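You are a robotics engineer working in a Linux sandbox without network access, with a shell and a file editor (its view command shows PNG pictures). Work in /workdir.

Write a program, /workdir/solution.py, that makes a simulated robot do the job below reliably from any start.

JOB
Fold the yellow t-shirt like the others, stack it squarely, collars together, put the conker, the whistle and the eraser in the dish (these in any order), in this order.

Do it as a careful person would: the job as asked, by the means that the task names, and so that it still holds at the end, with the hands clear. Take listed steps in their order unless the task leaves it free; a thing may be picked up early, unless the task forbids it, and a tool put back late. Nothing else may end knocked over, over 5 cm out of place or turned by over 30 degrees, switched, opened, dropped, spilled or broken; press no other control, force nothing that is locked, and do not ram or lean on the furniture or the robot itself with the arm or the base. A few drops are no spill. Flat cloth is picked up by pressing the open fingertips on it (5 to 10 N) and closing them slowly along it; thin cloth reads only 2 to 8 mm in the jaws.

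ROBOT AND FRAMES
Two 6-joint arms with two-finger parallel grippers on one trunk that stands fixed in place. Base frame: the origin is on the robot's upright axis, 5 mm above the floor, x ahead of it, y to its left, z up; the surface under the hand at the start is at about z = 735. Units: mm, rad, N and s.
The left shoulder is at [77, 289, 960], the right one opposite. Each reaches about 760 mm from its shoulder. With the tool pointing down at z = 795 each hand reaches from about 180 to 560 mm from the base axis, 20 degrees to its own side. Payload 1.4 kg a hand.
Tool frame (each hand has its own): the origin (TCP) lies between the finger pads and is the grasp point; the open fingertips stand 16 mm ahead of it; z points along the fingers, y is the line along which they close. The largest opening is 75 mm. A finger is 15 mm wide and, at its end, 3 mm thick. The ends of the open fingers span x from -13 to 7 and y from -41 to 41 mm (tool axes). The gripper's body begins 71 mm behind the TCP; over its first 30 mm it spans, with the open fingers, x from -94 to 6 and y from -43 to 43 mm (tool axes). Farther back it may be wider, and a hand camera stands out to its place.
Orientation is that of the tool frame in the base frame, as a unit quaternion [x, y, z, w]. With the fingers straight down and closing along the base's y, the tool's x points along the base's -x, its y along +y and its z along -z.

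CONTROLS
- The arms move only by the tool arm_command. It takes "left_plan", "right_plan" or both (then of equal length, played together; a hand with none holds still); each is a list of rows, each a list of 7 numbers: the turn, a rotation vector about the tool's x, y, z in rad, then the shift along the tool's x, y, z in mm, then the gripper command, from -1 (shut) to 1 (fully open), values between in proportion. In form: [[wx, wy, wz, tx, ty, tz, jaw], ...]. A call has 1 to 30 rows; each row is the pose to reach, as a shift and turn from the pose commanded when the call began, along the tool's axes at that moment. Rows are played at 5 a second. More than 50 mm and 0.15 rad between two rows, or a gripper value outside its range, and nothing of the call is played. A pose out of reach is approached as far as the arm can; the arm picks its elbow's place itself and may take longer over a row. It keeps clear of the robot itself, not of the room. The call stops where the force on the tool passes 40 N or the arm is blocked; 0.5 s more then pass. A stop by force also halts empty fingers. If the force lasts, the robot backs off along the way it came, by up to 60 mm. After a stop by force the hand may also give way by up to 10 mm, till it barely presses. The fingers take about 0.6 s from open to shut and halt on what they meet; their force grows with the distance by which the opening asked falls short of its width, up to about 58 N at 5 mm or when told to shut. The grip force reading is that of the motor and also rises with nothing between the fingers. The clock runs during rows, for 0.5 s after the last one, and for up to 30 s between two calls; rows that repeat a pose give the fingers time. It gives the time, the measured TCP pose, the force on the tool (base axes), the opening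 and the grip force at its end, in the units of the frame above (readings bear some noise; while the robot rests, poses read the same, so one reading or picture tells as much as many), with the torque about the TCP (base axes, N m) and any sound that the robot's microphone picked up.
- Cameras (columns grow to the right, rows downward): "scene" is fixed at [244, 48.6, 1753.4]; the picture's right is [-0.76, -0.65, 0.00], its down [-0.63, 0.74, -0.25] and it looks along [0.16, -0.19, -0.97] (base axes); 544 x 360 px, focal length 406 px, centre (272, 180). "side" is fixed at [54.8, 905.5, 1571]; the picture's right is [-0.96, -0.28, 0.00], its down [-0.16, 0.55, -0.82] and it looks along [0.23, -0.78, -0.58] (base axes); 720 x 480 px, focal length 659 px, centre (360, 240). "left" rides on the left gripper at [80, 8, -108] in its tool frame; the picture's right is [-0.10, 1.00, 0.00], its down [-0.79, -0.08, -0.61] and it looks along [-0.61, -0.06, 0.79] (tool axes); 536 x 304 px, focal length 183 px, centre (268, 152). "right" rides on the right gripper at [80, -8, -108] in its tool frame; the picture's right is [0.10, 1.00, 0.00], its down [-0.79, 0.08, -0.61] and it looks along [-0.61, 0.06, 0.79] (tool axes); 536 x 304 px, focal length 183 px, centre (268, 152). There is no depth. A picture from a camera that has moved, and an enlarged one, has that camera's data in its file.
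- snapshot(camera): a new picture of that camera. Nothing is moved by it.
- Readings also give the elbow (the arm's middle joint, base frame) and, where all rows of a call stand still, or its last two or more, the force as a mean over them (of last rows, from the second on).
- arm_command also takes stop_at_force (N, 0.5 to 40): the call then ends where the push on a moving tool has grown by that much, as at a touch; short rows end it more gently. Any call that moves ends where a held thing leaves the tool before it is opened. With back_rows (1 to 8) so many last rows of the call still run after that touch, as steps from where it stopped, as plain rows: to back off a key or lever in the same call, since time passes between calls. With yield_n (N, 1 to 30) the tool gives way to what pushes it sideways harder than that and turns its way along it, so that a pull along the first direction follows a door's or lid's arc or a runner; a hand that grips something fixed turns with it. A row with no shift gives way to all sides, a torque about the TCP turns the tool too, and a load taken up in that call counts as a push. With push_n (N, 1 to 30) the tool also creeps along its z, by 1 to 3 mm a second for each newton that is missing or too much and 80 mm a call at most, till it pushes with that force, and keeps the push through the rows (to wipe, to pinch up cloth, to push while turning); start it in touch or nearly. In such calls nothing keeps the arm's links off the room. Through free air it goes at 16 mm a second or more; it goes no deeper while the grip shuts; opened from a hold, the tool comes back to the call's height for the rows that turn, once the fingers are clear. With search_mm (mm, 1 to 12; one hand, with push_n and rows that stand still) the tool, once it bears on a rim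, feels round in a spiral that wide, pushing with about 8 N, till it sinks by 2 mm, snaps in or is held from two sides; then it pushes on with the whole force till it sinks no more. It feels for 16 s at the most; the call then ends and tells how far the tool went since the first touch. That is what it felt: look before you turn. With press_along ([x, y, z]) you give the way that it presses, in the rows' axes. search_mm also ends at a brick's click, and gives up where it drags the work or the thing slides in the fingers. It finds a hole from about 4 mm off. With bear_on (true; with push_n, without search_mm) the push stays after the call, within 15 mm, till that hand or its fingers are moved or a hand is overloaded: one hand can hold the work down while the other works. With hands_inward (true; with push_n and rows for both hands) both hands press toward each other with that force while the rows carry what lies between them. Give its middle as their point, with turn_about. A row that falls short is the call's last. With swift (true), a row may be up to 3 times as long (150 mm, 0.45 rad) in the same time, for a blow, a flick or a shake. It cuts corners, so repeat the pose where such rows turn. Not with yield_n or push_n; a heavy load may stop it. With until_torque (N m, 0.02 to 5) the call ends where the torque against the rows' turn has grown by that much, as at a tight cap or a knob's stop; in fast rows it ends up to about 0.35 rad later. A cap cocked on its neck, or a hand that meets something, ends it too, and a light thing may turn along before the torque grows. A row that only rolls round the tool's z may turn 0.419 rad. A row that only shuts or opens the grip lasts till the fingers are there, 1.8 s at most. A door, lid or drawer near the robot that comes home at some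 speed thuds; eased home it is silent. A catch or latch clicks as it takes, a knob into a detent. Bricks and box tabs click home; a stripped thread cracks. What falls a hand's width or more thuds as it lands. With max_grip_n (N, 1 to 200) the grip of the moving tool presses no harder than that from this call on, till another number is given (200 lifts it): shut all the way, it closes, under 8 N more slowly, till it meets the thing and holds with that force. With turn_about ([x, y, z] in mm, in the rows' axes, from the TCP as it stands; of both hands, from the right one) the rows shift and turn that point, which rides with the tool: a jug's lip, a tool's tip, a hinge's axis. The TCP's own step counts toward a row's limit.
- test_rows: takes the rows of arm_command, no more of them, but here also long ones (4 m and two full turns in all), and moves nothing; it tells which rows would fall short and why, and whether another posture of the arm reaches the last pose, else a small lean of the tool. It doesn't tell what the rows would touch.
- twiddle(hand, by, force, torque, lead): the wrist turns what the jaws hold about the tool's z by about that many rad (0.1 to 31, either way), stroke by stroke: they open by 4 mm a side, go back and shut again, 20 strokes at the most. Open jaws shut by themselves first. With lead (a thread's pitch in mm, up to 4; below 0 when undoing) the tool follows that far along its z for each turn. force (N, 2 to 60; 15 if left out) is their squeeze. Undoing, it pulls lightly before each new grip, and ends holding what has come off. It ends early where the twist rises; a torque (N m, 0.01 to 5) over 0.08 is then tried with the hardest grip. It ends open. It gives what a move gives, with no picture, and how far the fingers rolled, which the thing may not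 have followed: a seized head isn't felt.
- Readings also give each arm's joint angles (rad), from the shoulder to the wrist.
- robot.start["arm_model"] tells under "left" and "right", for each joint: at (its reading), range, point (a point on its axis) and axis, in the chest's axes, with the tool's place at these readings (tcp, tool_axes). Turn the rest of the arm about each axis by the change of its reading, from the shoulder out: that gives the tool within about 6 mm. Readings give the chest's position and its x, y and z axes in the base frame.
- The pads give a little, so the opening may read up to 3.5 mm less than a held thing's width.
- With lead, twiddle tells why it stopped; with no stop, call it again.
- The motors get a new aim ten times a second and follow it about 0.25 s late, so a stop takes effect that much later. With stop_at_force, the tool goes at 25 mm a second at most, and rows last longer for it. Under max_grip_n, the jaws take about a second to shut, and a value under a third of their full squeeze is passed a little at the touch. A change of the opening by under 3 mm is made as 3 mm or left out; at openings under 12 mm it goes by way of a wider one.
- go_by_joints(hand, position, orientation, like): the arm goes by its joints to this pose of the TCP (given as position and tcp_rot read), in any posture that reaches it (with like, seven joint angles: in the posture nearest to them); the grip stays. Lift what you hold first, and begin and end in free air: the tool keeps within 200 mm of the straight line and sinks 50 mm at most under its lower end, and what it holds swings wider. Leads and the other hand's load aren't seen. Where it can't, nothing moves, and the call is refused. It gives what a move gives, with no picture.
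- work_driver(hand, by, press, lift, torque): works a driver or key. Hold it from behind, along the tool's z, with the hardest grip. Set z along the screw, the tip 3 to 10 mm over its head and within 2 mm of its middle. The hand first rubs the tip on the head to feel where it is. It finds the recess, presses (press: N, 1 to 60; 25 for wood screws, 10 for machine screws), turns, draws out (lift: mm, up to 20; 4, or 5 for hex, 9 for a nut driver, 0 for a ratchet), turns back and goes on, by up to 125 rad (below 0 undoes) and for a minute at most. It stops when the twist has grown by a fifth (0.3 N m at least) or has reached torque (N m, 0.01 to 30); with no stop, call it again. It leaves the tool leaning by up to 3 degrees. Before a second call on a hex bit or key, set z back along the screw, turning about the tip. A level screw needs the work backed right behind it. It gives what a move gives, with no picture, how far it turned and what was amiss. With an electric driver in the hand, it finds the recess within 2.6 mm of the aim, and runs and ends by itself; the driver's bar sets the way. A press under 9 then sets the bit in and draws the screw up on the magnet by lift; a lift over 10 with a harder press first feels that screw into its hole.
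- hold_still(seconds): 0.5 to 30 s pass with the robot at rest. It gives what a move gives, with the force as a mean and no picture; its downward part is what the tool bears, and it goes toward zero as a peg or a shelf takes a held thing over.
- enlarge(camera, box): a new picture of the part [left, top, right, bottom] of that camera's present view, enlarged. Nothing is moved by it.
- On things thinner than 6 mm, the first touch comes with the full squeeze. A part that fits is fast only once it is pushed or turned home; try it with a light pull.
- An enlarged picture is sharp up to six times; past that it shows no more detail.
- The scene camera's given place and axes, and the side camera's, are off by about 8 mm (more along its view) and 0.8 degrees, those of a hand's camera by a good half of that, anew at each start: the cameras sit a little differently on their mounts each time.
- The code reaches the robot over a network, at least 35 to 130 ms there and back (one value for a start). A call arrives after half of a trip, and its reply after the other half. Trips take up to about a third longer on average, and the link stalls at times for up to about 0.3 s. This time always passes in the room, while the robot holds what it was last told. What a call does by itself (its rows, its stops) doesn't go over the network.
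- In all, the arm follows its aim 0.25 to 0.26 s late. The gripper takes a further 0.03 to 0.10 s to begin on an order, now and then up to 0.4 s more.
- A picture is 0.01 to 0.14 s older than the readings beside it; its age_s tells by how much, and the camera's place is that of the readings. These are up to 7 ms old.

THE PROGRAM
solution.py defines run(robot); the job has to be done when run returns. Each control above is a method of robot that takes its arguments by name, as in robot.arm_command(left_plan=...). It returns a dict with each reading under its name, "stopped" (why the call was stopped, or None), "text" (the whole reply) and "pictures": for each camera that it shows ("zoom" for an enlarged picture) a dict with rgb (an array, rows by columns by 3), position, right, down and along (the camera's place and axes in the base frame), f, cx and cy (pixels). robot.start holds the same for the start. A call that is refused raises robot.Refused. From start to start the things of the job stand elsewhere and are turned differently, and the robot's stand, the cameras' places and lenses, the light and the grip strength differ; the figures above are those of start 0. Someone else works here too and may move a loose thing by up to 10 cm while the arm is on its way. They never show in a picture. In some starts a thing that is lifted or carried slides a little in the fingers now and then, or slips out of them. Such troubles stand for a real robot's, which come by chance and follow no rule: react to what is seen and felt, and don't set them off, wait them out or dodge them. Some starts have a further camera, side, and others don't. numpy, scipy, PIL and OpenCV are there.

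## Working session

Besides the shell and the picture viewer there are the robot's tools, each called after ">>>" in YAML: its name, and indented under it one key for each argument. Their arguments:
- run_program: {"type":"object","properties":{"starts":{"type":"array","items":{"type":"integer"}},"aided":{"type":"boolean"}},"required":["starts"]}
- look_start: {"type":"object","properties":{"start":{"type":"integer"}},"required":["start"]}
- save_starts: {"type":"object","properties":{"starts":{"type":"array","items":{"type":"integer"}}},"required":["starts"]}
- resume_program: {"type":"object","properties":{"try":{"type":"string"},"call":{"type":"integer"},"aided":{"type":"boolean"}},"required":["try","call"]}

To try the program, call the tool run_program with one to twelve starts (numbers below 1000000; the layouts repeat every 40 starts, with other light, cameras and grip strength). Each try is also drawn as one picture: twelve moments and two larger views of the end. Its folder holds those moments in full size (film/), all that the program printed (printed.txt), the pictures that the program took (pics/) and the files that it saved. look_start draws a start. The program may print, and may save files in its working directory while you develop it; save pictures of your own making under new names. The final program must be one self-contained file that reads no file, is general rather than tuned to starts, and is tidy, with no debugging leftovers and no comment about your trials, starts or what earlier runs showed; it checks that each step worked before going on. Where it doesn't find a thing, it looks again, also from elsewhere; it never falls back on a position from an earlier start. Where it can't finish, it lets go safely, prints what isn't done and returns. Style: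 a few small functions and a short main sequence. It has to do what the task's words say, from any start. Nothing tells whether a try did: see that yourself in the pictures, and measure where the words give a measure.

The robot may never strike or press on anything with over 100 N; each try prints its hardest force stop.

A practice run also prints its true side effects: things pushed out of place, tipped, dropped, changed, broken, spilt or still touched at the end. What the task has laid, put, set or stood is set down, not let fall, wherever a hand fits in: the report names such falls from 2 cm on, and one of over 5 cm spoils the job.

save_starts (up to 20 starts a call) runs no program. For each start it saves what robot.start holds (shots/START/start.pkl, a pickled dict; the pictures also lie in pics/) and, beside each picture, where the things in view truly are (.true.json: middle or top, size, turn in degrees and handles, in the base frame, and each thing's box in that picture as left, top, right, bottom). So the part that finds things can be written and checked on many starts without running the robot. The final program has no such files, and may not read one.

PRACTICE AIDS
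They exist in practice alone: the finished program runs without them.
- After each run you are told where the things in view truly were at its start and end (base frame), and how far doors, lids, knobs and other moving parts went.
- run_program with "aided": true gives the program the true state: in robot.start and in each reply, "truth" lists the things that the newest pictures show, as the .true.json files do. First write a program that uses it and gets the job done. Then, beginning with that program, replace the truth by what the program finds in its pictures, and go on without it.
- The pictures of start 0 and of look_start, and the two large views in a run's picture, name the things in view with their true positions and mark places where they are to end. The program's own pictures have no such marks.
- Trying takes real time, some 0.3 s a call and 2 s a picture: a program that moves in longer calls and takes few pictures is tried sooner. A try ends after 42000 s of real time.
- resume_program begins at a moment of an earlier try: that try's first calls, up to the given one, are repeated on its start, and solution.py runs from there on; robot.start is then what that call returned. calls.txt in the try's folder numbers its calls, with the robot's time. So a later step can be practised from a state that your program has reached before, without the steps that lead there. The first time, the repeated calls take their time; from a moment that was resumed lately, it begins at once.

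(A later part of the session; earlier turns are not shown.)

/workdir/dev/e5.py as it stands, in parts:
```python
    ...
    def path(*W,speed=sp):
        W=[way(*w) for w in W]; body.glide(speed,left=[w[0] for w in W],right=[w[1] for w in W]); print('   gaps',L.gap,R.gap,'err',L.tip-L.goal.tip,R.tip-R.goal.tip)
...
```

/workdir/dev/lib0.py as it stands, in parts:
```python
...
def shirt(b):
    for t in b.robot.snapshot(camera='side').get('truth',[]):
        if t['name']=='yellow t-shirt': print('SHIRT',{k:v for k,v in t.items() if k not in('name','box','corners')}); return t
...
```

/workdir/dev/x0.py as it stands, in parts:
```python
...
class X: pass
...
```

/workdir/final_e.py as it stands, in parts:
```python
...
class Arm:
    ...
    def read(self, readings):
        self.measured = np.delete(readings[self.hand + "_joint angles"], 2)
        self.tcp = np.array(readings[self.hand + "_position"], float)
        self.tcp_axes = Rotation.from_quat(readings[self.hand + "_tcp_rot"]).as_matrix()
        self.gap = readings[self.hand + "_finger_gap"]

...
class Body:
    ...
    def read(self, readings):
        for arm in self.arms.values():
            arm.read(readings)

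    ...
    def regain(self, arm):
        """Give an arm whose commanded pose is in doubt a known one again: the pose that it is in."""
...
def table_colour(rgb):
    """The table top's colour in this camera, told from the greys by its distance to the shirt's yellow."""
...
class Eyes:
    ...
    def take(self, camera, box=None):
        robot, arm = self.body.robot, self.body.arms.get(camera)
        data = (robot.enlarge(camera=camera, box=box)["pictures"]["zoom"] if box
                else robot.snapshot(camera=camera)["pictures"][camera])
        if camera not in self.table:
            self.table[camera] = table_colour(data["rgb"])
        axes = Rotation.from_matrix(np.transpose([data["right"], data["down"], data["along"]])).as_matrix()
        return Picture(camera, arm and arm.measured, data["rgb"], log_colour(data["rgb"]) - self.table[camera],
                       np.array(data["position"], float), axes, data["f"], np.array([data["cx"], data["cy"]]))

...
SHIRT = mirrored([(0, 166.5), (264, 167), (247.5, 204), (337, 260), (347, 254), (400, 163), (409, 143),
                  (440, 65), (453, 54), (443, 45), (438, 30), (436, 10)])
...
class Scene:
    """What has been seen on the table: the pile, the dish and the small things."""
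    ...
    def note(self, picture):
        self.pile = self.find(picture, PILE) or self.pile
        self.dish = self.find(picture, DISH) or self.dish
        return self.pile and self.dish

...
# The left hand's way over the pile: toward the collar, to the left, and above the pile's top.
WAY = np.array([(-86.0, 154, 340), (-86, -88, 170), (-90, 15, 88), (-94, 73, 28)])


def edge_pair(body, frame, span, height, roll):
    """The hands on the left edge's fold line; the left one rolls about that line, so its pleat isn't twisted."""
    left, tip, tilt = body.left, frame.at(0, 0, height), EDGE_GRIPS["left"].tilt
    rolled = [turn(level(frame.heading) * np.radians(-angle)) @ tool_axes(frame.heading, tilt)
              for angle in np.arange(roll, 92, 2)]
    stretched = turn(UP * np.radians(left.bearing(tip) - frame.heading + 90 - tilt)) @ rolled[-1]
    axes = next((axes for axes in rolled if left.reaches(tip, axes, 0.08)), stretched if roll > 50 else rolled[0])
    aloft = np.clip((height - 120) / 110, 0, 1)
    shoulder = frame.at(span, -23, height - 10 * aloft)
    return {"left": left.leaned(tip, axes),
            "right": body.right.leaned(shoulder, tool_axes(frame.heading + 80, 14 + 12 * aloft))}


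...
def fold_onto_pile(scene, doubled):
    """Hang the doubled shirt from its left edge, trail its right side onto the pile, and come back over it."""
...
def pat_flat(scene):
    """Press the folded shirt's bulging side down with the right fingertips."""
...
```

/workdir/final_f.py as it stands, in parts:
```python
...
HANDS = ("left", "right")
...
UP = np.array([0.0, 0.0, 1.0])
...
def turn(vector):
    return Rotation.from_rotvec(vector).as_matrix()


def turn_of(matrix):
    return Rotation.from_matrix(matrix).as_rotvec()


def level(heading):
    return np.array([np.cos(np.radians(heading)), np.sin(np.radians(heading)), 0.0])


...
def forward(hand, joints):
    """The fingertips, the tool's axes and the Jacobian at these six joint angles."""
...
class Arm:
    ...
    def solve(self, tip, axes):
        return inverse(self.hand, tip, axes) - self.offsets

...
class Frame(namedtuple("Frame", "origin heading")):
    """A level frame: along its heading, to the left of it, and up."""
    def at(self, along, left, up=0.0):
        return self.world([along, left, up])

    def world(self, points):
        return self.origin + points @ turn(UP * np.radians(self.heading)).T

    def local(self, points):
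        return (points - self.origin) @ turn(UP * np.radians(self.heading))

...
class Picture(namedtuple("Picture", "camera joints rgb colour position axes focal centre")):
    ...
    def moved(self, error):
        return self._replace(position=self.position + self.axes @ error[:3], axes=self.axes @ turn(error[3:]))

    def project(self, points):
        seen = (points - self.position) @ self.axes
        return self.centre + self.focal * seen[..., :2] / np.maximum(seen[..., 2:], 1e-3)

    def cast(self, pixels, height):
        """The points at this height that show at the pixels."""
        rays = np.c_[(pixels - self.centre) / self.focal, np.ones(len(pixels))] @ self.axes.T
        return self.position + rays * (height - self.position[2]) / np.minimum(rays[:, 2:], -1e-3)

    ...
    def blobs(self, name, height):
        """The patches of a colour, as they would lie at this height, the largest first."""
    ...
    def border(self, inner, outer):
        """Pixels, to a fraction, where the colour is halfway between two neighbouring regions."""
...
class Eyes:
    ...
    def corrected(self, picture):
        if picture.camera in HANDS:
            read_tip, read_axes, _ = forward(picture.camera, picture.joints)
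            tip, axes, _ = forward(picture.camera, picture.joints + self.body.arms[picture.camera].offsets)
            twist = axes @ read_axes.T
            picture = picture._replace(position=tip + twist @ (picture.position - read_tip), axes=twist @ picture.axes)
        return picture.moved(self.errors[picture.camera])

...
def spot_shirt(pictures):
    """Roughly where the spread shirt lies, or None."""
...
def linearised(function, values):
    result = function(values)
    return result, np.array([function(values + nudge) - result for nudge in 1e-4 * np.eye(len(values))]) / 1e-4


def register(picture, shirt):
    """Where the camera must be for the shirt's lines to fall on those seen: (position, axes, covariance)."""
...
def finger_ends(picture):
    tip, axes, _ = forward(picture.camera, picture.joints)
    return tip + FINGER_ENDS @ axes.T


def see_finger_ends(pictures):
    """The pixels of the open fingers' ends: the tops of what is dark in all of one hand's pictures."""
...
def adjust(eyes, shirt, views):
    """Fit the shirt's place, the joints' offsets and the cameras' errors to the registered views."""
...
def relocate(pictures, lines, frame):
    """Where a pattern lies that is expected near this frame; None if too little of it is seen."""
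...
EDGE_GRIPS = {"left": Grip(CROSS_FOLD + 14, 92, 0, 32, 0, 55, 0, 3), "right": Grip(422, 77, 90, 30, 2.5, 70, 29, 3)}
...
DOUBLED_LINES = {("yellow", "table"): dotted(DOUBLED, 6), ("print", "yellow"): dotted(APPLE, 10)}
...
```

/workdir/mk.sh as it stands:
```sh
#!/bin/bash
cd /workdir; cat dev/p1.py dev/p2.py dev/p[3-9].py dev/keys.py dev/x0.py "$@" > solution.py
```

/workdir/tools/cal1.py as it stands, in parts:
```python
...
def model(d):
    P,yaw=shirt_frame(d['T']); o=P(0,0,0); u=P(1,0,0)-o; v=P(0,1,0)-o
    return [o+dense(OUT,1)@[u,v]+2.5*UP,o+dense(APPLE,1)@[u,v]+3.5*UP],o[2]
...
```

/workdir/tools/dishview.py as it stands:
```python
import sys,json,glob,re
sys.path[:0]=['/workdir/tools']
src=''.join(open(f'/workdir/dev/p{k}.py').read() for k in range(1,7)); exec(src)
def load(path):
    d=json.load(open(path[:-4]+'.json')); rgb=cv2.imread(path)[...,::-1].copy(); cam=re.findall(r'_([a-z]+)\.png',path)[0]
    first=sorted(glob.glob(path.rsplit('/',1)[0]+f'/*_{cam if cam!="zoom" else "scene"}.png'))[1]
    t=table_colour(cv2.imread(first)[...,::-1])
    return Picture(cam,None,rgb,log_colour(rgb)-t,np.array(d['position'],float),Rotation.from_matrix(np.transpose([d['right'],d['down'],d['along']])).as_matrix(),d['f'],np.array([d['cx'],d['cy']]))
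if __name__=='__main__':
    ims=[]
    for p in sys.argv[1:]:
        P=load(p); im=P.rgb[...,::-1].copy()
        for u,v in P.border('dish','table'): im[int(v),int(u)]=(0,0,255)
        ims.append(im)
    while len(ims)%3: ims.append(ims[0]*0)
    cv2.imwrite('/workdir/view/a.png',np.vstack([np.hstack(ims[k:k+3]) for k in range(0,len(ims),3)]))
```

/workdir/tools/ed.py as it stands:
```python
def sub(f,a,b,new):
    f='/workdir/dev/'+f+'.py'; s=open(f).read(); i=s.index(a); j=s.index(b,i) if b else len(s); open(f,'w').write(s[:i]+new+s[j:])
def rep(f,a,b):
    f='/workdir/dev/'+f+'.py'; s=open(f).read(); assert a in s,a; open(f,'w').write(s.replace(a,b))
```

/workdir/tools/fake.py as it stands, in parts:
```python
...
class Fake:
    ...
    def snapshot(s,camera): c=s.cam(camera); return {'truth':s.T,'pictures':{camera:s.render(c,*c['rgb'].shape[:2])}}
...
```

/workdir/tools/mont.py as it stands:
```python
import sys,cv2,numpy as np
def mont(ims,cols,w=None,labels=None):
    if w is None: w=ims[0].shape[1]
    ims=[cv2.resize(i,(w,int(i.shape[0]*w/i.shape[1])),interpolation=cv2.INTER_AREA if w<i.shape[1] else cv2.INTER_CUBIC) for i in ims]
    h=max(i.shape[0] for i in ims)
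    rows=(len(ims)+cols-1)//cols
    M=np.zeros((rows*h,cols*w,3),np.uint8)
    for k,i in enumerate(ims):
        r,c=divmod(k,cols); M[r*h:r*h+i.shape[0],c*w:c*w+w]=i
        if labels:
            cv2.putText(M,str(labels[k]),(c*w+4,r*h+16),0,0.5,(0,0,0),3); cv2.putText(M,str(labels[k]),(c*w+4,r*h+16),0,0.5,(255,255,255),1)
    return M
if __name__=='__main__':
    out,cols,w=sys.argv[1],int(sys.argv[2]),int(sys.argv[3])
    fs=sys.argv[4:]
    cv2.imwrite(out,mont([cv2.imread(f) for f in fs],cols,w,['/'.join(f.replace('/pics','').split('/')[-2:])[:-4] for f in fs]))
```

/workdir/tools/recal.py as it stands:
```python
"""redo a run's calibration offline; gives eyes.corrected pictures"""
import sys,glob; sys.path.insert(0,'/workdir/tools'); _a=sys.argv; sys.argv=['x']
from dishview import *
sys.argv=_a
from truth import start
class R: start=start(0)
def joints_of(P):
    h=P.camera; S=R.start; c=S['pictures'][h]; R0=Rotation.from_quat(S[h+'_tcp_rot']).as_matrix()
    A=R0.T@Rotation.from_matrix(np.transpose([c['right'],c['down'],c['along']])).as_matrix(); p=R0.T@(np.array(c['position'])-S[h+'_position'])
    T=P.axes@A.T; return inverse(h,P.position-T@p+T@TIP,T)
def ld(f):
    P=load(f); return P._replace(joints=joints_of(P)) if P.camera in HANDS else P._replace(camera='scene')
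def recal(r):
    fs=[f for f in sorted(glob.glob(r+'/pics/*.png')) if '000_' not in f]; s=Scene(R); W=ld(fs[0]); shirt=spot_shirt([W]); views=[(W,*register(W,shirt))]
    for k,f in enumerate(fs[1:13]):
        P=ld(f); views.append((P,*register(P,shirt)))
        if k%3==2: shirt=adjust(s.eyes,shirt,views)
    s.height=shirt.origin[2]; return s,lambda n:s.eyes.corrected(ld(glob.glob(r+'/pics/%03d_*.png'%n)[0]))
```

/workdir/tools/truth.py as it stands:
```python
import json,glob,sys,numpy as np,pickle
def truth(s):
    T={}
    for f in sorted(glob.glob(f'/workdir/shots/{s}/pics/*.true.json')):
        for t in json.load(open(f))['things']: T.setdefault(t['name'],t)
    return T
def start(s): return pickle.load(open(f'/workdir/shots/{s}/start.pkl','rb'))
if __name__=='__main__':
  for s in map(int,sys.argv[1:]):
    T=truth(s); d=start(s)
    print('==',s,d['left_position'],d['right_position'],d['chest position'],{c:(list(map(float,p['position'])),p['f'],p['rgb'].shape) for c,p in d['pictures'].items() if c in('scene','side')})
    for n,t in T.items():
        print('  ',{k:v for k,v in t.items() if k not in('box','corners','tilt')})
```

```bash
cd /workdir && cat > tools/tiperr.py <<'E'
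"""tip error at the hover over the doubled shirt: hand picture registered on the scene close-up's borders"""
import sys; sys.path.insert(0,'/workdir/tools')
from recal import *
import dishview as D
np.set_printoptions(precision=0,suppress=True)
def one(r):
    s,pic=recal(r); fs=[(int(f.split('/')[-1][:3]),f[:-4].split('_')[-1]) for f in sorted(glob.glob(r+'/pics/*.png'))]
    pairs=[a[0] for a,b in zip(fs,fs[1:]) if a[1]=='left' and b==(a[0]+1,'right')]
    Z=[n for n,c in fs if c=='zoom']; z=min(n for n in Z if n>pairs[0] and any(0<m-n<=3 for m in Z) and (n-1,'scene') in fs); n=min(p for p in pairs if p>z)
    P=pic(z); c=next(P.blobs('print',s.height)).core+45*level(-85); F=Frame(Frame(c,-85).at(-335,0),-85)
    for _ in range(2): F=relocate([P],DOUBLED_LINES,F) or F
    out=[]
    for k,h in enumerate(HANDS):
        Q=pic(n+k); model=[]
        for col,d in DOUBLED_LINES.items():
            M=P.cast(P.border(*col),s.height+d[0,2]); L=F.local(M); model.append((Q.border(*col),M[(L[:,0]>(330 if col[0]=='yellow' else 285))&(L[:,0]<480)&(L[:,1]>-110)&(L[:,1]<175)]))
        e=np.zeros(6); prior=np.diag(np.repeat([15.,0.04],3)**-2)
        for sc in(12,8,5,3,2,1,1):
            N,g=prior.copy(),prior@e
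            for seen,M in model:
                if len(seen)<10 or len(M)<5: continue
                px=Q.moved(e).project(M); t=cKDTree(seen); a,i=t.query(px,k=8); ok=a[:,0]<3*sc+2; nb=seen[i[ok]]; mu=nb.mean(1)
                if not ok.any(): continue
                nr=np.linalg.svd(nb-mu[:,None])[2][:,1]; MM=M[ok]
                m,J=linearised(lambda e:((Q.moved(e).project(MM)-mu)*nr).sum(1),e); w=J*.1/(sc**2+m**2); N+=w@J.T; g+=w@m
            e-=np.linalg.solve(N,g)
        tip=forward(h,Q.joints+s.body.arms[h].offsets)[0]; Q2=Q.moved(e); t2=Q2.position+Q2.axes@Q.axes.T@(tip-Q.position)
        G=relocate([Q],DOUBLED_LINES,F); gp=EDGE_GRIPS[h][:2]; px=Q2.project(F.at(*gp,6)[None])
        out.append(f'{h[0]} tip {F.local(t2)-F.local(tip)} ground {gp-F.local(Q.cast(px,s.height+6))[0,:2]} fit {G and gp-F.local(G.at(*gp))[:2]}')
    n=int(r.split('start')[1]); print(n,n%40,re.sub(r'\. *',' ',re.sub(' +',' ',' | '.join(out))).replace('[ ','[').replace(' ]',']'),flush=True)
for r in sys.argv[1:]:
    try: one(r)
    except Exception as e: print(r,'ERR',repr(e)[:80])
E
nproc; ls -d runs/05[123]_start* runs/059_start* runs/046_start{27,28,34} | grep -v -E "053_start7[45]9" | xargs -P 2 -n 4 python3 tools/tiperr.py 2>&1 | sort -n
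```

```text
2
runs/053_start750 ERR ValueError('min() iterable argument is empty')
27 27 l tip [1 -0 0] ground [2 -1] fit [0 -4] | r tip [-2 -10 -4] ground [-2 -14] fit None
28 28 l tip [-0 5 -1] ground [-0 3] fit [-7 -0] | r tip [4 3 -4] ground [0 -2] fit None
34 34 l tip [-2 -2 -7] ground [-4 0] fit [-2 3] | r tip [-2 -4 1] ground [-3 -5] fit None
724 4 l tip [3 0 2] ground [1 -0] fit [-10 2] | r tip [-1 -12 10] ground [-1 -4] fit None
725 5 l tip [0 4 3] ground [1 3] fit [-5 4] | r tip [1 -7 5] ground [1 -4] fit None
726 6 l tip [2 -1 1] ground [1 -1] fit [-5 0] | r tip [-2 1 2] ground [-3 2] fit None
727 7 l tip [-1 0 2] ground [-0 -1] fit [-6 -2] | r tip [3 -1 -1] ground [3 -3] fit None
728 8 l tip [5 3 -2] ground [5 1] fit [-2 2] | r tip [2 -13 3] ground [2 -12] fit None
729 9 l tip [2 -1 4] ground [1 -1] fit [-8 3] | r tip [-4 -3 6] ground [-4 1] fit None
730 10 l tip [1 1 4] ground [1 2] fit [-2 -2] | r tip [1 -8 9] ground [1 -2] fit None
731 11 l tip [3 1 1] ground [1 0] fit [-3 -0] | r tip [1 -2 -4] ground [2 -7] fit None
732 12 l tip [6 5 3] ground [6 3] fit [3 1] | r tip [2 -3 -3] ground [3 -7] fit None
733 13 l tip [2 -1 2] ground [1 -1] fit [-5 -1] | r tip [-1 -4 3] ground [-0 -2] fit None
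734 14 l tip [6 -2 -2] ground [4 -0] fit [-2 4] | r tip [-1 -5 2] ground [-1 -4] fit None
735 15 l tip [7 1 4] ground [5 1] fit [-3 0] | r tip [-1 -10 8] ground [-1 -3] fit None
736 16 l tip [10 1 -2] ground [5 -0] fit [-6 1] | r tip [3 -7 -3] ground [2 -9] fit None
737 17 l tip [2 1 -2] ground [1 -1] fit [-7 2] | r tip [3 -7 -3] ground [2 -10] fit None
738 18 l tip [5 -1 2] ground [3 -1] fit [-3 3] | r tip [-2 -9 6] ground [-2 -5] fit None
739 19 l tip [9 1 4] ground [6 3] fit [-4 4] | r tip [1 -8 4] ground [1 -5] fit None
740 20 l tip [6 1 -5] ground [4 0] fit [-3 1] | r tip [2 -10 0] ground [3 -11] fit None
741 21 l tip [-1 4 -3] ground [-2 3] fit [-9 5] | r tip [2 -0 -5] ground [2 -7] fit None
742 22 l tip [0 2 2] ground [1 3] fit [-5 5] | r tip [1 -8 5] ground [0 -5] fit None
743 23 l tip [-0 0 -1] ground [-0 -2] fit [-5 -3] | r tip [-0 -6 2] ground [-1 -6] fit None
744 24 l tip [11 -1 -1] ground [5 -3] fit [-4 -1] | r tip [-0 -4 -2] ground [-2 -5] fit None
745 25 l tip [2 -1 3] ground [2 -1] fit [-2 3] | r tip [-1 -0 -0] ground [-0 -2] fit None
746 26 l tip [-0 1 -0] ground [-1 -1] fit [-5 2] | r tip [1 -3 -3] ground [1 -9] fit None
747 27 l tip [-1 1 1] ground [0 -1] fit [2 -3] | r tip [-3 -14 2] ground [-3 -14] fit None
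747 27 l tip [1 1 1] ground [1 -1] fit [1 -4] | r tip [-5 -13 -1] ground [-5 -17] fit None
748 28 l tip [-2 1 1] ground [-1 0] fit [-4 1] | r tip [3 -1 -0] ground [2 -2] fit None
749 29 l tip [2 -0 -0] ground [2 -2] fit [-3 1] | r tip [1 -7 1] ground [1 -8] fit None
751 31 l tip [1 2 1] ground [0 1] fit [-5 3] | r tip [-1 -3 4] ground [-2 -1] fit None
752 32 l tip [2 2 -1] ground [2 0] fit [-5 2] | r tip [2 -4 -0] ground [2 -5] fit None
753 33 l tip [-1 -0 3] ground [-0 0] fit [-0 -4] | r tip [4 0 -3] ground [3 -4] fit None
754 34 l tip [3 -1 1] ground [2 -1] fit [-2 2] | r tip [-1 -3 -1] ground [-1 -4] fit None
755 35 l tip [1 4 1] ground [1 2] fit [-5 2] | r tip [3 -6 -0] ground [3 -7] fit None
756 36 l tip [2 1 -3] ground [1 -0] fit [-6 -0] | r tip [1 -6 5] ground [-1 -3] fit None
757 37 l tip [7 0 2] ground [3 1] fit [-3 -0] | r tip [-2 -5 5] ground [1 -1] fit None
758 38 l tip [6 0 5] ground [4 1] fit [-12 6] | r tip [0 -14 11] ground [0 -5] fit None
787 27 l tip [2 2 -1] ground [2 0] fit [1 -2] | r tip [-3 -11 1] ground [-2 -14] fit None
789 29 l tip [-2 -3 -1] ground [0 -1] fit [1 -2] | r tip [1 1 -1] ground [1 -3] fit None
```

```bash
cd /workdir && cat > tools/state.py <<'E'
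"""state before the second pinch, for resuming"""
import sys,os; sys.path.insert(0,'/workdir/tools')
from recal import *
S=eval(open('dev/states.py').read()[7:]) if os.path.exists('dev/states.py') else {}
for r in sys.argv[1:]:
    r='runs/'+r; s,pic=recal(r); fs=[(int(f.split('/')[-1][:3]),f[:-4].split('_')[-1]) for f in sorted(glob.glob(r+'/pics/*.png'))]; fs=[f for f in fs if f[0]]
    pairs=[a[0] for a,b in zip(fs,fs[1:]) if a[1]=='left' and b==(a[0]+1,'right')]
    Z=[n for n,c in fs if c=='zoom']; z=min(n for n in Z if n>pairs[0] and any(0<m-n<=3 for m in Z) and (n-1,'scene') in fs); n=min(p for p in pairs if p>z); last=max(m for m in Z if m<n)
    P=pic(z); c=next(P.blobs('print',s.height)).core+45*level(-85); F=Frame(Frame(c,-85).at(-335,0),-85)
    for _ in range(2): F=relocate([P],DOUBLED_LINES,F) or F
    s.note(pic(last-1)); s.note(pic(last))
    calls=[int(l.split()[0]) for l in open(r+'/calls.txt') if 'snapshot' in l or 'enlarge' in l]; assert len(calls)==len(fs),(len(calls),len(fs))
    f=lambda F:(F.origin.round(1).tolist(),round(float(F.heading),1))
    S[json.load(open(r+'/pics/000_scene.json'))['position'][0]]=dict(offs=[a.offsets.round(5).tolist() for a in s.body.arms.values()],errs={k:v.round(5).tolist() for k,v in s.eyes.errors.items()},F=f(F),pile=f(s.pile),dish=f(s.dish),table={c:table_colour(cv2.imread(sorted(glob.glob(r+f'/pics/*_{c}.png'))[1])[...,::-1]).tolist() for c in('scene',*HANDS)})
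    print(r,'call',calls[fs.index((last,'zoom'))],f(F),f(s.pile))
open('dev/states.py','w').write('STATES='+repr(S)+'\n')
E
cat > dev/r4.py <<'E'

def experiment(robot):
    global SHOULDER_IN
    for c in('scene','side'):
        with suppress(robot.Refused): X.cams[c]=robot.snapshot(camera=c)['pictures'][c]
    st=STATES[float(X.cams['scene']['position'][0])]; scene=Scene(robot); X.body,X.eyes=scene.body,scene.eyes; X.pics=V.get('pics',False); X.c=2
    for arm,o in zip(scene.body.arms.values(),st['offs']): scene.body.regain(arm); arm.offsets=np.array(o)
    scene.eyes.errors={k:np.array(v) for k,v in st['errs'].items()}; scene.eyes.table={k:np.array(v) for k,v in st['table'].items()}
    doubled,scene.pile,scene.dish=(Frame(np.array(st[k][0]),st[k][1]) for k in('F','pile','dish')); scene.height=doubled.origin[2]
    for h in HANDS: EDGE_GRIPS[h]=EDGE_GRIPS[h]._replace(**V.get(h,{}))
    SHOULDER_IN=V.get('inw',SHOULDER_IN); print('V',V)
    fold_onto_pile(scene,doubled); pat_flat(scene)
E
python3 - <<'E'
import sys; sys.path.insert(0,'/workdir/tools')
from ed import *
rep('p6','frame.at(span, -23, height','frame.at(span, -SHOULDER_IN, height')
rep('p6','''(-94, 73, 28)])
''','''(-94, 73, 28)])
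SHOULDER_IN = 23  # the right hand's way lies this much to the right of it
''')
E
cat > tools/w.sh <<'E'
#!/bin/bash
cd /workdir; ./mk.sh dev/states.py dev/r4.py; echo "V=dict($1)" >> solution.py
E
cat > tools/ws.sh <<'E'
#!/bin/bash
cd /workdir; cp final_e.py solution.py; D=$(ls -d runs/* | tail -$1); for d in $D; do echo -n "${d:5} "; grep -E "^V|PINCH|SHIRT end|FINAL|Error|Trouble" $d/out.txt | sed -E 's/ +/ /g; s/\. / /g; s/\.\]/]/g; s/, /,/g; s/PINCH [a-z]* ([0-9.]*).*/\1/; s/SHIRT end corners//; s/ open.*//; s/'"'"'//g' | tr '\n' ' '; echo; done
python3 tools/mont.py view/b.png 6 260 $(for d in $D; do ls $d/x_top.png; done)
E
chmod +x tools/w.sh tools/ws.sh; python3 tools/state.py 059_start747 059_start787 049_start28 053_start754 051_start726 051_start729 051_start733 052_start741; tools/w.sh "right=dict(left=85),inw=23"
```

```text
runs/059_start747 call 58 ([417.9, 498.7, 747.0], -86.5) ([521.8, -226.0, 747.0], 15.2)
runs/059_start787 call 58 ([426.5, 503.4, 747.2], -89.1) ([522.4, -225.6, 747.2], 14.9)
runs/049_start28 call 67 ([435.4, 502.4, 732.7], -91.7) ([585.0, -167.8, 732.7], -0.6)
runs/053_start754 call 55 ([427.9, 533.3, 746.7], -92.9) ([492.4, -168.1, 746.7], -0.1)
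runs/051_start726 call 119 ([427.5, 560.0, 750.8], -92.2) ([593.2, -19.5, 750.8], 5.8)
runs/051_start729 call 55 ([457.8, 513.1, 746.5], -94.5) ([507.0, -183.8, 746.5], 0.3)
runs/051_start733 call 61 ([431.8, 505.2, 743.0], -90.2) ([559.6, -211.7, 743.0], -2.2)
runs/052_start741 call 74 ([439.1, 518.2, 739.2], -92.1) ([594.7, -93.7, 739.2], -5.2)
```

>>> resume_program:
  try: "059_start747"
  call: 58
  aided: true

```text
start 747: the program ran to its end; ended at 175 s after 32 calls; force stops 0; side effects: none; picture: runs/060_start747/film.png
truly, at the start (base frame, mm): yellow t-shirt middle [547.0, 187.0, 748.0], its own corners (two of the hem, then the upper outer ends) [[343.0, 387.0, 747.0], [293.0, 57.0, 748.0], [623.0, -79.0, 748.0], [698.0, 420.0, 748.0]], the middle of its top edge [748.0, 157.0, 747.0], 100% lying open; conker middle [326.0, -188.0, 757.0], turned -96.0 degrees; finds dish top [306.0, -293.0, 749.0], turned -94.0 degrees; whistle middle [393.0, -11.0, 754.0], turned -30.0 degrees; eraser middle [320.0, -40.0, 753.0], turned -31.0 degrees; dish middle [306.0, -293.0, 759.0], turned -94.0 degrees; folded green t-shirt middle [537.0, -216.0, 797.0], turned -75.0 degrees; folded white t-shirt middle [543.0, -223.0, 776.0], turned -74.0 degrees; folded blue t-shirt middle [547.0, -214.0, 755.0], turned -77.0 degrees
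truly, at the end (base frame, mm): yellow t-shirt middle [528.0, -222.0, 820.0], its own corners (two of the hem, then the upper outer ends) [[600.0, -134.0, 810.0], [613.0, -212.0, 809.0], [581.0, -177.0, 809.0], [565.0, -240.0, 818.0]], the middle of its top edge [619.0, -187.0, 815.0], 28% lying open; conker middle [326.0, -188.0, 757.0], turned -96.0 degrees; finds dish top [306.0, -293.0, 749.0], turned -94.0 degrees; whistle middle [393.0, -11.0, 754.0], turned -30.0 degrees; eraser middle [320.0, -40.0, 753.0], turned -31.0 degrees; dish middle [306.0, -293.0, 759.0], turned -94.0 degrees
```

>>> resume_program:
  try: "059_start787"
  call: 58
  aided: true

```text
start 787: the program ran to its end; ended at 162 s after 32 calls; force stops 0; side effects: none; picture: runs/061_start787/film.png
truly, at the start (base frame, mm): yellow t-shirt middle [547.0, 187.0, 749.0], its own corners (two of the hem, then the upper outer ends) [[343.0, 387.0, 749.0], [293.0, 57.0, 749.0], [623.0, -79.0, 750.0], [698.0, 420.0, 750.0]], the middle of its top edge [748.0, 157.0, 749.0], 100% lying open; conker middle [326.0, -188.0, 759.0], turned -96.0 degrees; finds dish top [306.0, -293.0, 751.0], turned -94.0 degrees; whistle middle [393.0, -11.0, 756.0], turned -30.0 degrees; eraser middle [320.0, -40.0, 755.0], turned -31.0 degrees; dish middle [306.0, -293.0, 761.0], turned -94.0 degrees; folded green t-shirt middle [537.0, -216.0, 799.0], turned -75.0 degrees; folded white t-shirt middle [543.0, -223.0, 778.0], turned -74.0 degrees; folded blue t-shirt middle [547.0, -214.0, 757.0], turned -77.0 degrees
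truly, at the end (base frame, mm): yellow t-shirt middle [530.0, -223.0, 822.0], its own corners (two of the hem, then the upper outer ends) [[593.0, -137.0, 812.0], [626.0, -235.0, 814.0], [602.0, -192.0, 810.0], [558.0, -246.0, 818.0]], the middle of its top edge [619.0, -172.0, 811.0], 29% lying open; conker middle [326.0, -188.0, 759.0], turned -96.0 degrees; finds dish top [306.0, -293.0, 751.0], turned -94.0 degrees; whistle middle [393.0, -11.0, 756.0], turned -30.0 degrees; eraser middle [320.0, -40.0, 755.0], turned -31.0 degrees; dish middle [306.0, -293.0, 761.0], turned -94.0 degrees
```

>>> resume_program:
  try: "049_start28"
  call: 67
  aided: true

```text
start 28: the program ran to its end; ended at 192 s after 32 calls; force stops 0; side effects: none; picture: runs/062_start28/film.png
truly, at the start (base frame, mm): yellow t-shirt middle [590.0, 242.0, 735.0], its own corners (two of the hem, then the upper outer ends) [[378.0, 432.0, 735.0], [342.0, 101.0, 735.0], [677.0, -21.0, 736.0], [731.0, 481.0, 736.0]], the middle of its top edge [792.0, 220.0, 735.0], 100% lying open; conker middle [426.0, -132.0, 745.0], turned 84.0 degrees; finds dish top [367.0, -267.0, 737.0], turned -94.0 degrees; whistle middle [332.0, -100.0, 742.0], turned 115.0 degrees; eraser middle [408.0, -29.0, 741.0], turned 103.0 degrees; dish middle [367.0, -267.0, 747.0], turned -94.0 degrees; folded green t-shirt middle [589.0, -164.0, 785.0], turned -90.0 degrees; folded white t-shirt middle [595.0, -168.0, 764.0], turned -89.0 degrees; folded blue t-shirt middle [599.0, -164.0, 743.0], turned -92.0 degrees
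truly, at the end (base frame, mm): yellow t-shirt middle [575.0, -163.0, 809.0], its own corners (two of the hem, then the upper outer ends) [[677.0, -144.0, 797.0], [668.0, -171.0, 797.0], [603.0, -110.0, 796.0], [593.0, -194.0, 812.0]], the middle of its top edge [682.0, -155.0, 800.0], 26% lying open; conker middle [426.0, -132.0, 745.0], turned 84.0 degrees; finds dish top [367.0, -267.0, 737.0], turned -94.0 degrees; whistle middle [332.0, -100.0, 742.0], turned 115.0 degrees; eraser middle [408.0, -29.0, 741.0], turned 103.0 degrees
```

>>> resume_program:
  try: "053_start754"
  call: 55
  aided: true

```text
start 754: the program ran to its end; ended at 169 s after 32 calls; force stops 0; side effects: none; picture: runs/063_start754/film.png
truly, at the start (base frame, mm): yellow t-shirt middle [442.0, 229.0, 748.0], its own corners (two of the hem, then the upper outer ends) [[213.0, 399.0, 747.0], [208.0, 66.0, 748.0], [553.0, -25.0, 748.0], [560.0, 480.0, 748.0]], the middle of its top edge [645.0, 226.0, 747.0], 100% lying open; conker middle [339.0, 4.0, 757.0], turned -143.0 degrees; finds dish top [290.0, -273.0, 749.0], turned -98.0 degrees; whistle middle [252.0, -143.0, 754.0], turned -37.0 degrees; eraser middle [251.0, 18.0, 753.0], turned -5.0 degrees; dish middle [290.0, -273.0, 759.0], turned -98.0 degrees; folded green t-shirt middle [503.0, -164.0, 797.0], turned -91.0 degrees; folded white t-shirt middle [507.0, -174.0, 776.0], turned -90.0 degrees; folded blue t-shirt middle [512.0, -170.0, 755.0], turned -92.0 degrees
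truly, at the end (base frame, mm): yellow t-shirt middle [497.0, -163.0, 820.0], its own corners (two of the hem, then the upper outer ends) [[586.0, -67.0, 798.0], [597.0, -171.0, 809.0], [538.0, -109.0, 809.0], [533.0, -188.0, 817.0]], the middle of its top edge [600.0, -157.0, 822.0], 26% lying open; conker middle [339.0, 4.0, 757.0], turned -143.0 degrees; finds dish top [290.0, -273.0, 749.0], turned -98.0 degrees; whistle middle [252.0, -143.0, 754.0], turned -37.0 degrees; eraser middle [251.0, 18.0, 753.0], turned -5.0 degrees; dish middle [290.0, -273.0, 759.0], turned -98.0 degrees
```

>>> resume_program:
  try: "051_start733"
  call: 61
  aided: true

```text
start 733: the program ran to its end; ended at 187 s after 32 calls; force stops 0; side effects: none; picture: runs/064_start733/film.png
truly, at the start (base frame, mm): yellow t-shirt middle [549.0, 273.0, 743.0], its own corners (two of the hem, then the upper outer ends) [[334.0, 461.0, 743.0], [303.0, 130.0, 743.0], [639.0, 11.0, 744.0], [687.0, 513.0, 744.0]], the middle of its top edge [751.0, 254.0, 743.0], 100% lying open; conker middle [364.0, -81.0, 753.0], turned -176.0 degrees; finds dish top [359.0, -269.0, 745.0], turned -95.0 degrees; whistle middle [432.0, -43.0, 750.0], turned 1.0 degrees; eraser middle [344.0, -14.0, 749.0], turned -15.0 degrees; dish middle [359.0, -269.0, 755.0], turned -95.0 degrees; folded green t-shirt middle [567.0, -204.0, 793.0], turned -92.0 degrees; folded white t-shirt middle [573.0, -211.0, 772.0], turned -91.0 degrees; folded blue t-shirt middle [576.0, -207.0, 751.0], turned -94.0 degrees
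truly, at the end (base frame, mm): yellow t-shirt middle [553.0, -209.0, 816.0], its own corners (two of the hem, then the upper outer ends) [[660.0, -163.0, 805.0], [644.0, -211.0, 805.0], [568.0, -150.0, 804.0], [580.0, -240.0, 813.0]], the middle of its top edge [662.0, -215.0, 806.0], 26% lying open; conker middle [364.0, -81.0, 753.0], turned -176.0 degrees; finds dish top [359.0, -269.0, 745.0], turned -95.0 degrees; whistle middle [432.0, -43.0, 750.0], turned 1.0 degrees; eraser middle [344.0, -14.0, 749.0], turned -15.0 degrees
```

>>> resume_program:
  try: "051_start729"
  call: 55
  aided: true

```text
start 729: the program ran to its end; ended at 174 s after 32 calls; force stops 0; side effects: none; picture: runs/065_start729/film.png
truly, at the start (base frame, mm): yellow t-shirt middle [470.0, 291.0, 748.0], its own corners (two of the hem, then the upper outer ends) [[252.0, 475.0, 748.0], [226.0, 143.0, 748.0], [564.0, 31.0, 749.0], [604.0, 534.0, 749.0]], the middle of its top edge [672.0, 275.0, 748.0], 100% lying open; conker middle [294.0, -64.0, 758.0], turned 30.0 degrees; finds dish top [290.0, -250.0, 750.0], turned 77.0 degrees; whistle middle [286.0, -1.0, 755.0], turned 174.0 degrees; eraser middle [355.0, 2.0, 754.0], turned -32.0 degrees; dish middle [290.0, -250.0, 760.0], turned 77.0 degrees; folded green t-shirt middle [509.0, -185.0, 798.0], turned -91.0 degrees; folded white t-shirt middle [514.0, -192.0, 777.0], turned -90.0 degrees; folded blue t-shirt middle [518.0, -188.0, 756.0], turned -92.0 degrees
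truly, at the end (base frame, mm): yellow t-shirt middle [506.0, -187.0, 821.0], its own corners (two of the hem, then the upper outer ends) [[614.0, -112.0, 809.0], [605.0, -184.0, 810.0], [524.0, -116.0, 809.0], [541.0, -212.0, 818.0]], the middle of its top edge [606.0, -199.0, 816.0], 25% lying open; conker middle [294.0, -64.0, 758.0], turned 30.0 degrees; finds dish top [290.0, -250.0, 750.0], turned 77.0 degrees; whistle middle [286.0, -1.0, 755.0], turned 174.0 degrees; eraser middle [355.0, 2.0, 754.0], turned -32.0 degrees
```

```bash
cd /workdir && tools/ws.sh 6
```

```text
060_start747 V {right: {left: 85},inw: 23} 4.4 5.0  [[100,68,63],[92,-10,62],[70,32,62],[38,-25,71]] neck [104 12 68] top 98 FINAL [-112 -96] [108 110] [219 207] 
061_start787 V {right: {left: 85},inw: 23} 4.1 5.9  [[91,67,65],[98,-36,67],[86,12,63],[29,-29,71]] neck [107 27 64] top 100 FINAL [-113 -109] [116 107] [229 216] 
062_start28 V {right: {left: 85},inw: 23} 4.0 4.2  [[92,25,64],[83,-2,64],[17,58,63],[8,-26,79]] neck [97 14 67] top 102 FINAL [-117 -88] [112 98] [229 186] 
063_start754 V {right: {left: 85},inw: 23} 6.3 5.2  [[93,101,51],[105,-3,62],[45,59,62],[41,-20,70]] neck [108 11 75] top 95 FINAL [-107 -89] [121 117] [228 206] 
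064_start733 V {right: {left: 85},inw: 23} 7.0 5.1  [[98,53,62],[84,4,62],[6,62,61],[21,-27,70]] neck [102 1 63] top 101 FINAL [-111 -98] [115 99] [226 197] 
065_start729 V {right: {left: 85},inw: 23} 4.2 8.1  [[107,71,62],[98,-1,64],[17,68,62],[34,-28,72]] neck [ 99 -16 70] top 96 FINAL [-106 -90] [117 99] [223 189] 
```

View /workdir/view/b.png

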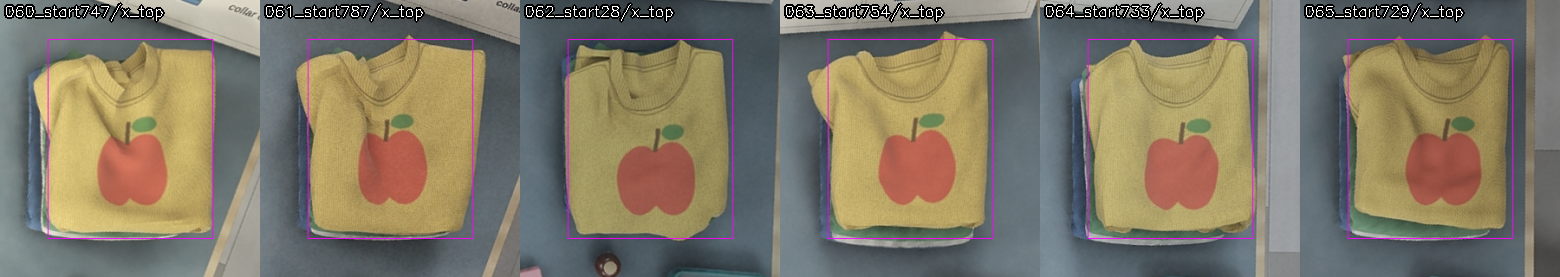

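```bash
cd /workdir && cat > tools/resid.py <<'E'
import sys,os,pickle; sys.path.insert(0,'/workdir/tools')
from recal import *
np.set_printoptions(precision=1,suppress=True,linewidth=200)
for r in sys.argv[1:]:
    r='runs/'+r; fs=[f for f in sorted(glob.glob(r+'/pics/*.png')) if '000_' not in f]; s=Scene(R); W=ld(fs[0]); shirt=spot_shirt([W]); views=[(W,*register(W,shirt))]
    for k,f in enumerate(fs[1:13]):
        P=ld(f); views.append((P,*register(P,shirt)))
        if k%3==2: shirt=adjust(s.eyes,shirt,views)
    i=next(k for k in range(13,len(fs)) if 'left' in fs[k] and 'right' in fs[k+1] and int(fs[k+1].split('/')[-1][:3])-int(fs[k].split('/')[-1][:3])==1)
    for f in fs[i:i+2]: P=ld(f); views.append((P,*register(s.eyes.corrected(P),shirt)))
    print(r,'camerr r',s.eyes.errors['right'][:3],np.degrees(s.eyes.errors['right'][3:]),'offs',np.degrees(s.body.right.offsets))
    for P,pos,ax,cov in views:
        if P.camera!='right': continue
        C=s.eyes.corrected(P); A=turn(UP*np.radians(shirt.heading))@ax; p=shirt.world(pos); tip=forward(P.camera,P.joints+s.body.arms[P.camera].offsets)[0]
        print('  q',np.degrees(P.joints).round(),'cam',p-C.position,'rot',np.degrees(turn_of(A@C.axes.T)),'tip',p+A@C.axes.T@(tip-C.position)-tip,'sd',np.sqrt(np.diag(cov))[:3])
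    own=[v[0] for v in views[:13] if v[0].camera=='right']; print('  fingers',(own[-1].moved(s.eyes.errors['right']).project(finger_ends(own[-1]))-see_finger_ends(own)).ravel())
E
python3 tools/resid.py 059_start747 059_start787 053_start754 051_start729 049_start28
```

```text
runs/059_start747 camerr r [-0.6  5.5  7.9] [0.1 0.2 0.1] offs [-0.8  2.8 -2.9  7.   1.6 -2.7]
  q [40. 21. 85. 54. 88. -5.] cam [-0.9  0.1 -0.1] rot [-0.2 -0.2 -0.1] tip [-0.5 -0.3 -0.2] sd [3.  1.6 0.8]
  q [24. 40. 74. 66. 90. 24.] cam [-6.1  7.   1.7] rot [-0.  -1.1 -0.2] tip [-3.7  6.8  2.7] sd [1.5 2.1 0.9]
  q [ 33.  30.  90.  60.  90. -86.] cam [-2.9  0.6 -1.7] rot [-0.  -0.2 -0.7] tip [-1.9  1.2 -1.9] sd [1.4 1.7 2.1]
  q [ 41.  29.  88.  48.  83. -26.] cam [-0.6 -0.2 -1.8] rot [-0.3 -0.2 -0.2] tip [ 0.1 -0.8 -2.1] sd [1.9 1.2 1. ]
  q [33. 32. 98.  4. 80. -7.] cam [0.7 2.  1.6] rot [-0.2 -0.1  0.7] tip [-0.3  2.8  1.4] sd [0.8 0.5 0.5]
  q [ 51.  28. 105.   4.  72. -16.] cam [ 1.8 -4.7 -1.4] rot [-0.7  0.2  0.3] tip [ 0.9 -5.2 -3. ] sd [1.5 1.5 1.6]
  q [ 36.  58.  36.  57.  74. -35.] cam [-12.9   4.3   1.2] rot [-0.3  0.8  0.3] tip [-14.7   4.    0.2] sd [1.9 0.8 0.5]
  fingers [ 0.8  0.1 -1.5  0.5]
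runs/059_start787 camerr r [-0.1 -2.5 -3.2] [-0.1 -0.3 -0.3] offs [-0.9  2.6 -2.3  6.5  1.5 -2.9]
  q [39. 21. 85. 54. 88. -5.] cam [-1.6 -0.5 -0.5] rot [-0.2 -0.3 -0.1] tip [-0.8 -1.  -0.4] sd [2.7 1.7 0.9]
  q [23. 40. 74. 66. 90. 23.] cam [-4.8  6.5  1.7] rot [-0.1 -1.   0. ] tip [-2.5  6.3  2.9] sd [1.5 2.1 0.8]
  q [ 33.  30.  90.  60.  90. -87.] cam [-2.1  0.7 -0.8] rot [ 0.2 -0.3 -0.7] tip [-0.8  1.8 -0.9] sd [1.2 1.4 0.9]
  q [ 41.  29.  88.  48.  83. -26.] cam [-1.  -0.7 -1.2] rot [-0.2 -0.  -0.4] tip [-0.2 -1.2 -1.5] sd [2.  1.1 1. ]
  q [33. 32. 98.  4. 81. -7.] cam [1.1 2.5 0.4] rot [-0.2 -0.1  0.6] tip [0.1 3.3 0.1] sd [1.  0.5 0.6]
  q [ 50.  28. 104.   4.  73. -17.] cam [ 3.  -4.6 -0.7] rot [-0.7  0.2  0.4] tip [ 1.8 -5.  -2.6] sd [1.3 1.2 1.4]
  q [ 36.  56.  41.  51.  73. -35.] cam [-11.5   3.6   0.7] rot [-0.2  0.8  0.4] tip [-13.3   3.6  -0. ] sd [1.8 0.7 0.4]
  fingers [ 0.6  0.2 -0.9  0.4]
runs/053_start754 camerr r [1.7 3.9 3.1] [-0.1  0.  -0.2] offs [-1.2  1.2 -0.7  3.5 -0.  -2.4]
  q [50. 13. 95. 52. 91.  4.] cam [-1.5 -0.4 -0.4] rot [-0.1 -0.2 -0.1] tip [-1.1 -0.7 -0.3] sd [2.1 1.9 0.8]
  q [31. 30. 90. 60. 90. 31.] cam [-1.9  3.9  3. ] rot [-0.1 -0.9 -0. ] tip [0.  3.7 4. ] sd [1.9 2.7 3.1]
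  q [ 42.  23. 100.  58.  89. -78.] cam [-2.4  1.  -0.2] rot [-0.1 -0.2 -0.6] tip [-1.5  1.3 -0.5] sd [1.7 1.9 0.9]
  q [ 51.  23.  97.  46.  86. -17.] cam [-2.6 -0.3 -1.9] rot [-0.1 -0.2 -0.4] tip [-1.6 -0.6 -1.9] sd [2.5 1.2 0.9]
  q [ 44.  27. 107.   2.  89.   1.] cam [ 0.9  1.4 -0.1] rot [-0.  -0.   0.9] tip [-0.7  2.8 -0. ] sd [0.8 0.7 0.7]
  q [ 63.  23. 113.   0.  81.  -7.] cam [ 2.  -4.3 -0.3] rot [-0.9 -0.   0.3] tip [ 1.4 -5.  -2.3] sd [1.6 1.5 1.7]
  q [ 48.  58.  35.  66.  81. -34.] cam [-7.5  6.2 -1.4] rot [-0.4  0.3  0.7] tip [-9.3  5.7 -2.1] sd [1.4 0.8 0.3]
  fingers [ 0.7  0.3 -1.4  0.1]
runs/051_start729 camerr r [-0.2 -1.5  9.2] [0.1 0.1 0.1] offs [-1.1  1.4 -1.6  2.9 -0.7  3.9]
  q [55. 29. 73. 59. 93.  9.] cam [-0.  -0.5  0.4] rot [-0.1 -0.  -0. ] tip [ 0.1 -0.7  0.4] sd [2.8 1.8 1.5]
  q [38. 41. 71. 68. 90. 38.] cam [-2.2  3.4  1.9] rot [-0.1 -0.7 -0. ] tip [-0.8  3.1  2.7] sd [1.9 2.2 3. ]
  q [ 48.  36.  80.  64.  89. -71.] cam [-3.9  0.7  0. ] rot [-0.2 -0.4 -0.6] tip [-2.5  0.7 -0.5] sd [1.7 2.2 1.2]
  q [ 56.  40.  71.  58.  87. -19.] cam [-0.2  0.2 -0.4] rot [-0.1 -0.  -0.2] tip [ 0.2  0.  -0.4] sd [2.2 1.3 1.9]
  q [49. 39. 86. 12. 92. -1.] cam [ 0.7  0.8 -0.5] rot [0.  0.  0.9] tip [-0.9  2.1 -0.5] sd [0.8 0.6 0.6]
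  q [ 65.  38.  87.  12.  83. -12.] cam [ 0.7 -2.8  0.5] rot [-0.6  0.1  0.2] tip [ 0.1 -3.2 -1. ] sd [3.9 2.4 2.3]
  q [ 47.  57.  44.  43.  73. -33.] cam [2.9 1.5 2. ] rot [-0.4  0.3  0.2] tip [2.1 1.2 1. ] sd [3.  2.1 1.4]
  fingers [ 0.6  0.1 -1.4 -0.1]
runs/049_start28 camerr r [-1.2  4.8 -1.5] [ 0.6 -0.2 -0.2] offs [-1.   1.2 -1.3  2.5 -0.1  0.9]
  q [39. 42. 55. 64. 88. -5.] cam [-1.3 -0.1  0.6] rot [-0.2 -0.2 -0.1] tip [-0.9 -0.5  0.5] sd [2.3 1.8 0.8]
  q [26. 59. 42. 75. 90. 26.] cam [-3.3  5.3  2.3] rot [-0.  -0.7 -0.2] tip [-1.8  5.   3.3] sd [1.6 2.5 3. ]
  q [ 34.  51.  58.  72.  90. -85.] cam [-1.   0.4 -0.5] rot [ 0.2 -0.2 -0.5] tip [-0.1  1.2 -0.4] sd [1.3 1.7 1. ]
  q [ 41.  52.  55.  63.  85. -30.] cam [-1.6  0.2 -2.3] rot [-0.4 -0.1 -0.3] tip [-0.8 -0.7 -2.9] sd [2.  1.2 1.1]
  q [ 35.  53.  66.  19.  83. -10.] cam [1.1 1.2 0.5] rot [-0.2  0.   0.8] tip [-0.5  2.3  0.2] sd [1.  0.5 0.7]
  q [ 50.  46.  79.  16.  73. -22.] cam [ 1.3 -4.3  0.1] rot [-0.9  0.1  0.3] tip [ 0.5 -5.  -2.1] sd [1.4 1.4 1.7]
  q [37. 59. 41. 43. 87. -6.] cam [25.9 32.2  2.3] rot [-0.1 -0.1  1.5] tip [23.5 34.4  2.4] sd [1.8 1.4 1.2]
  fingers [ 0.2  0.2 -1.   0.2]
```

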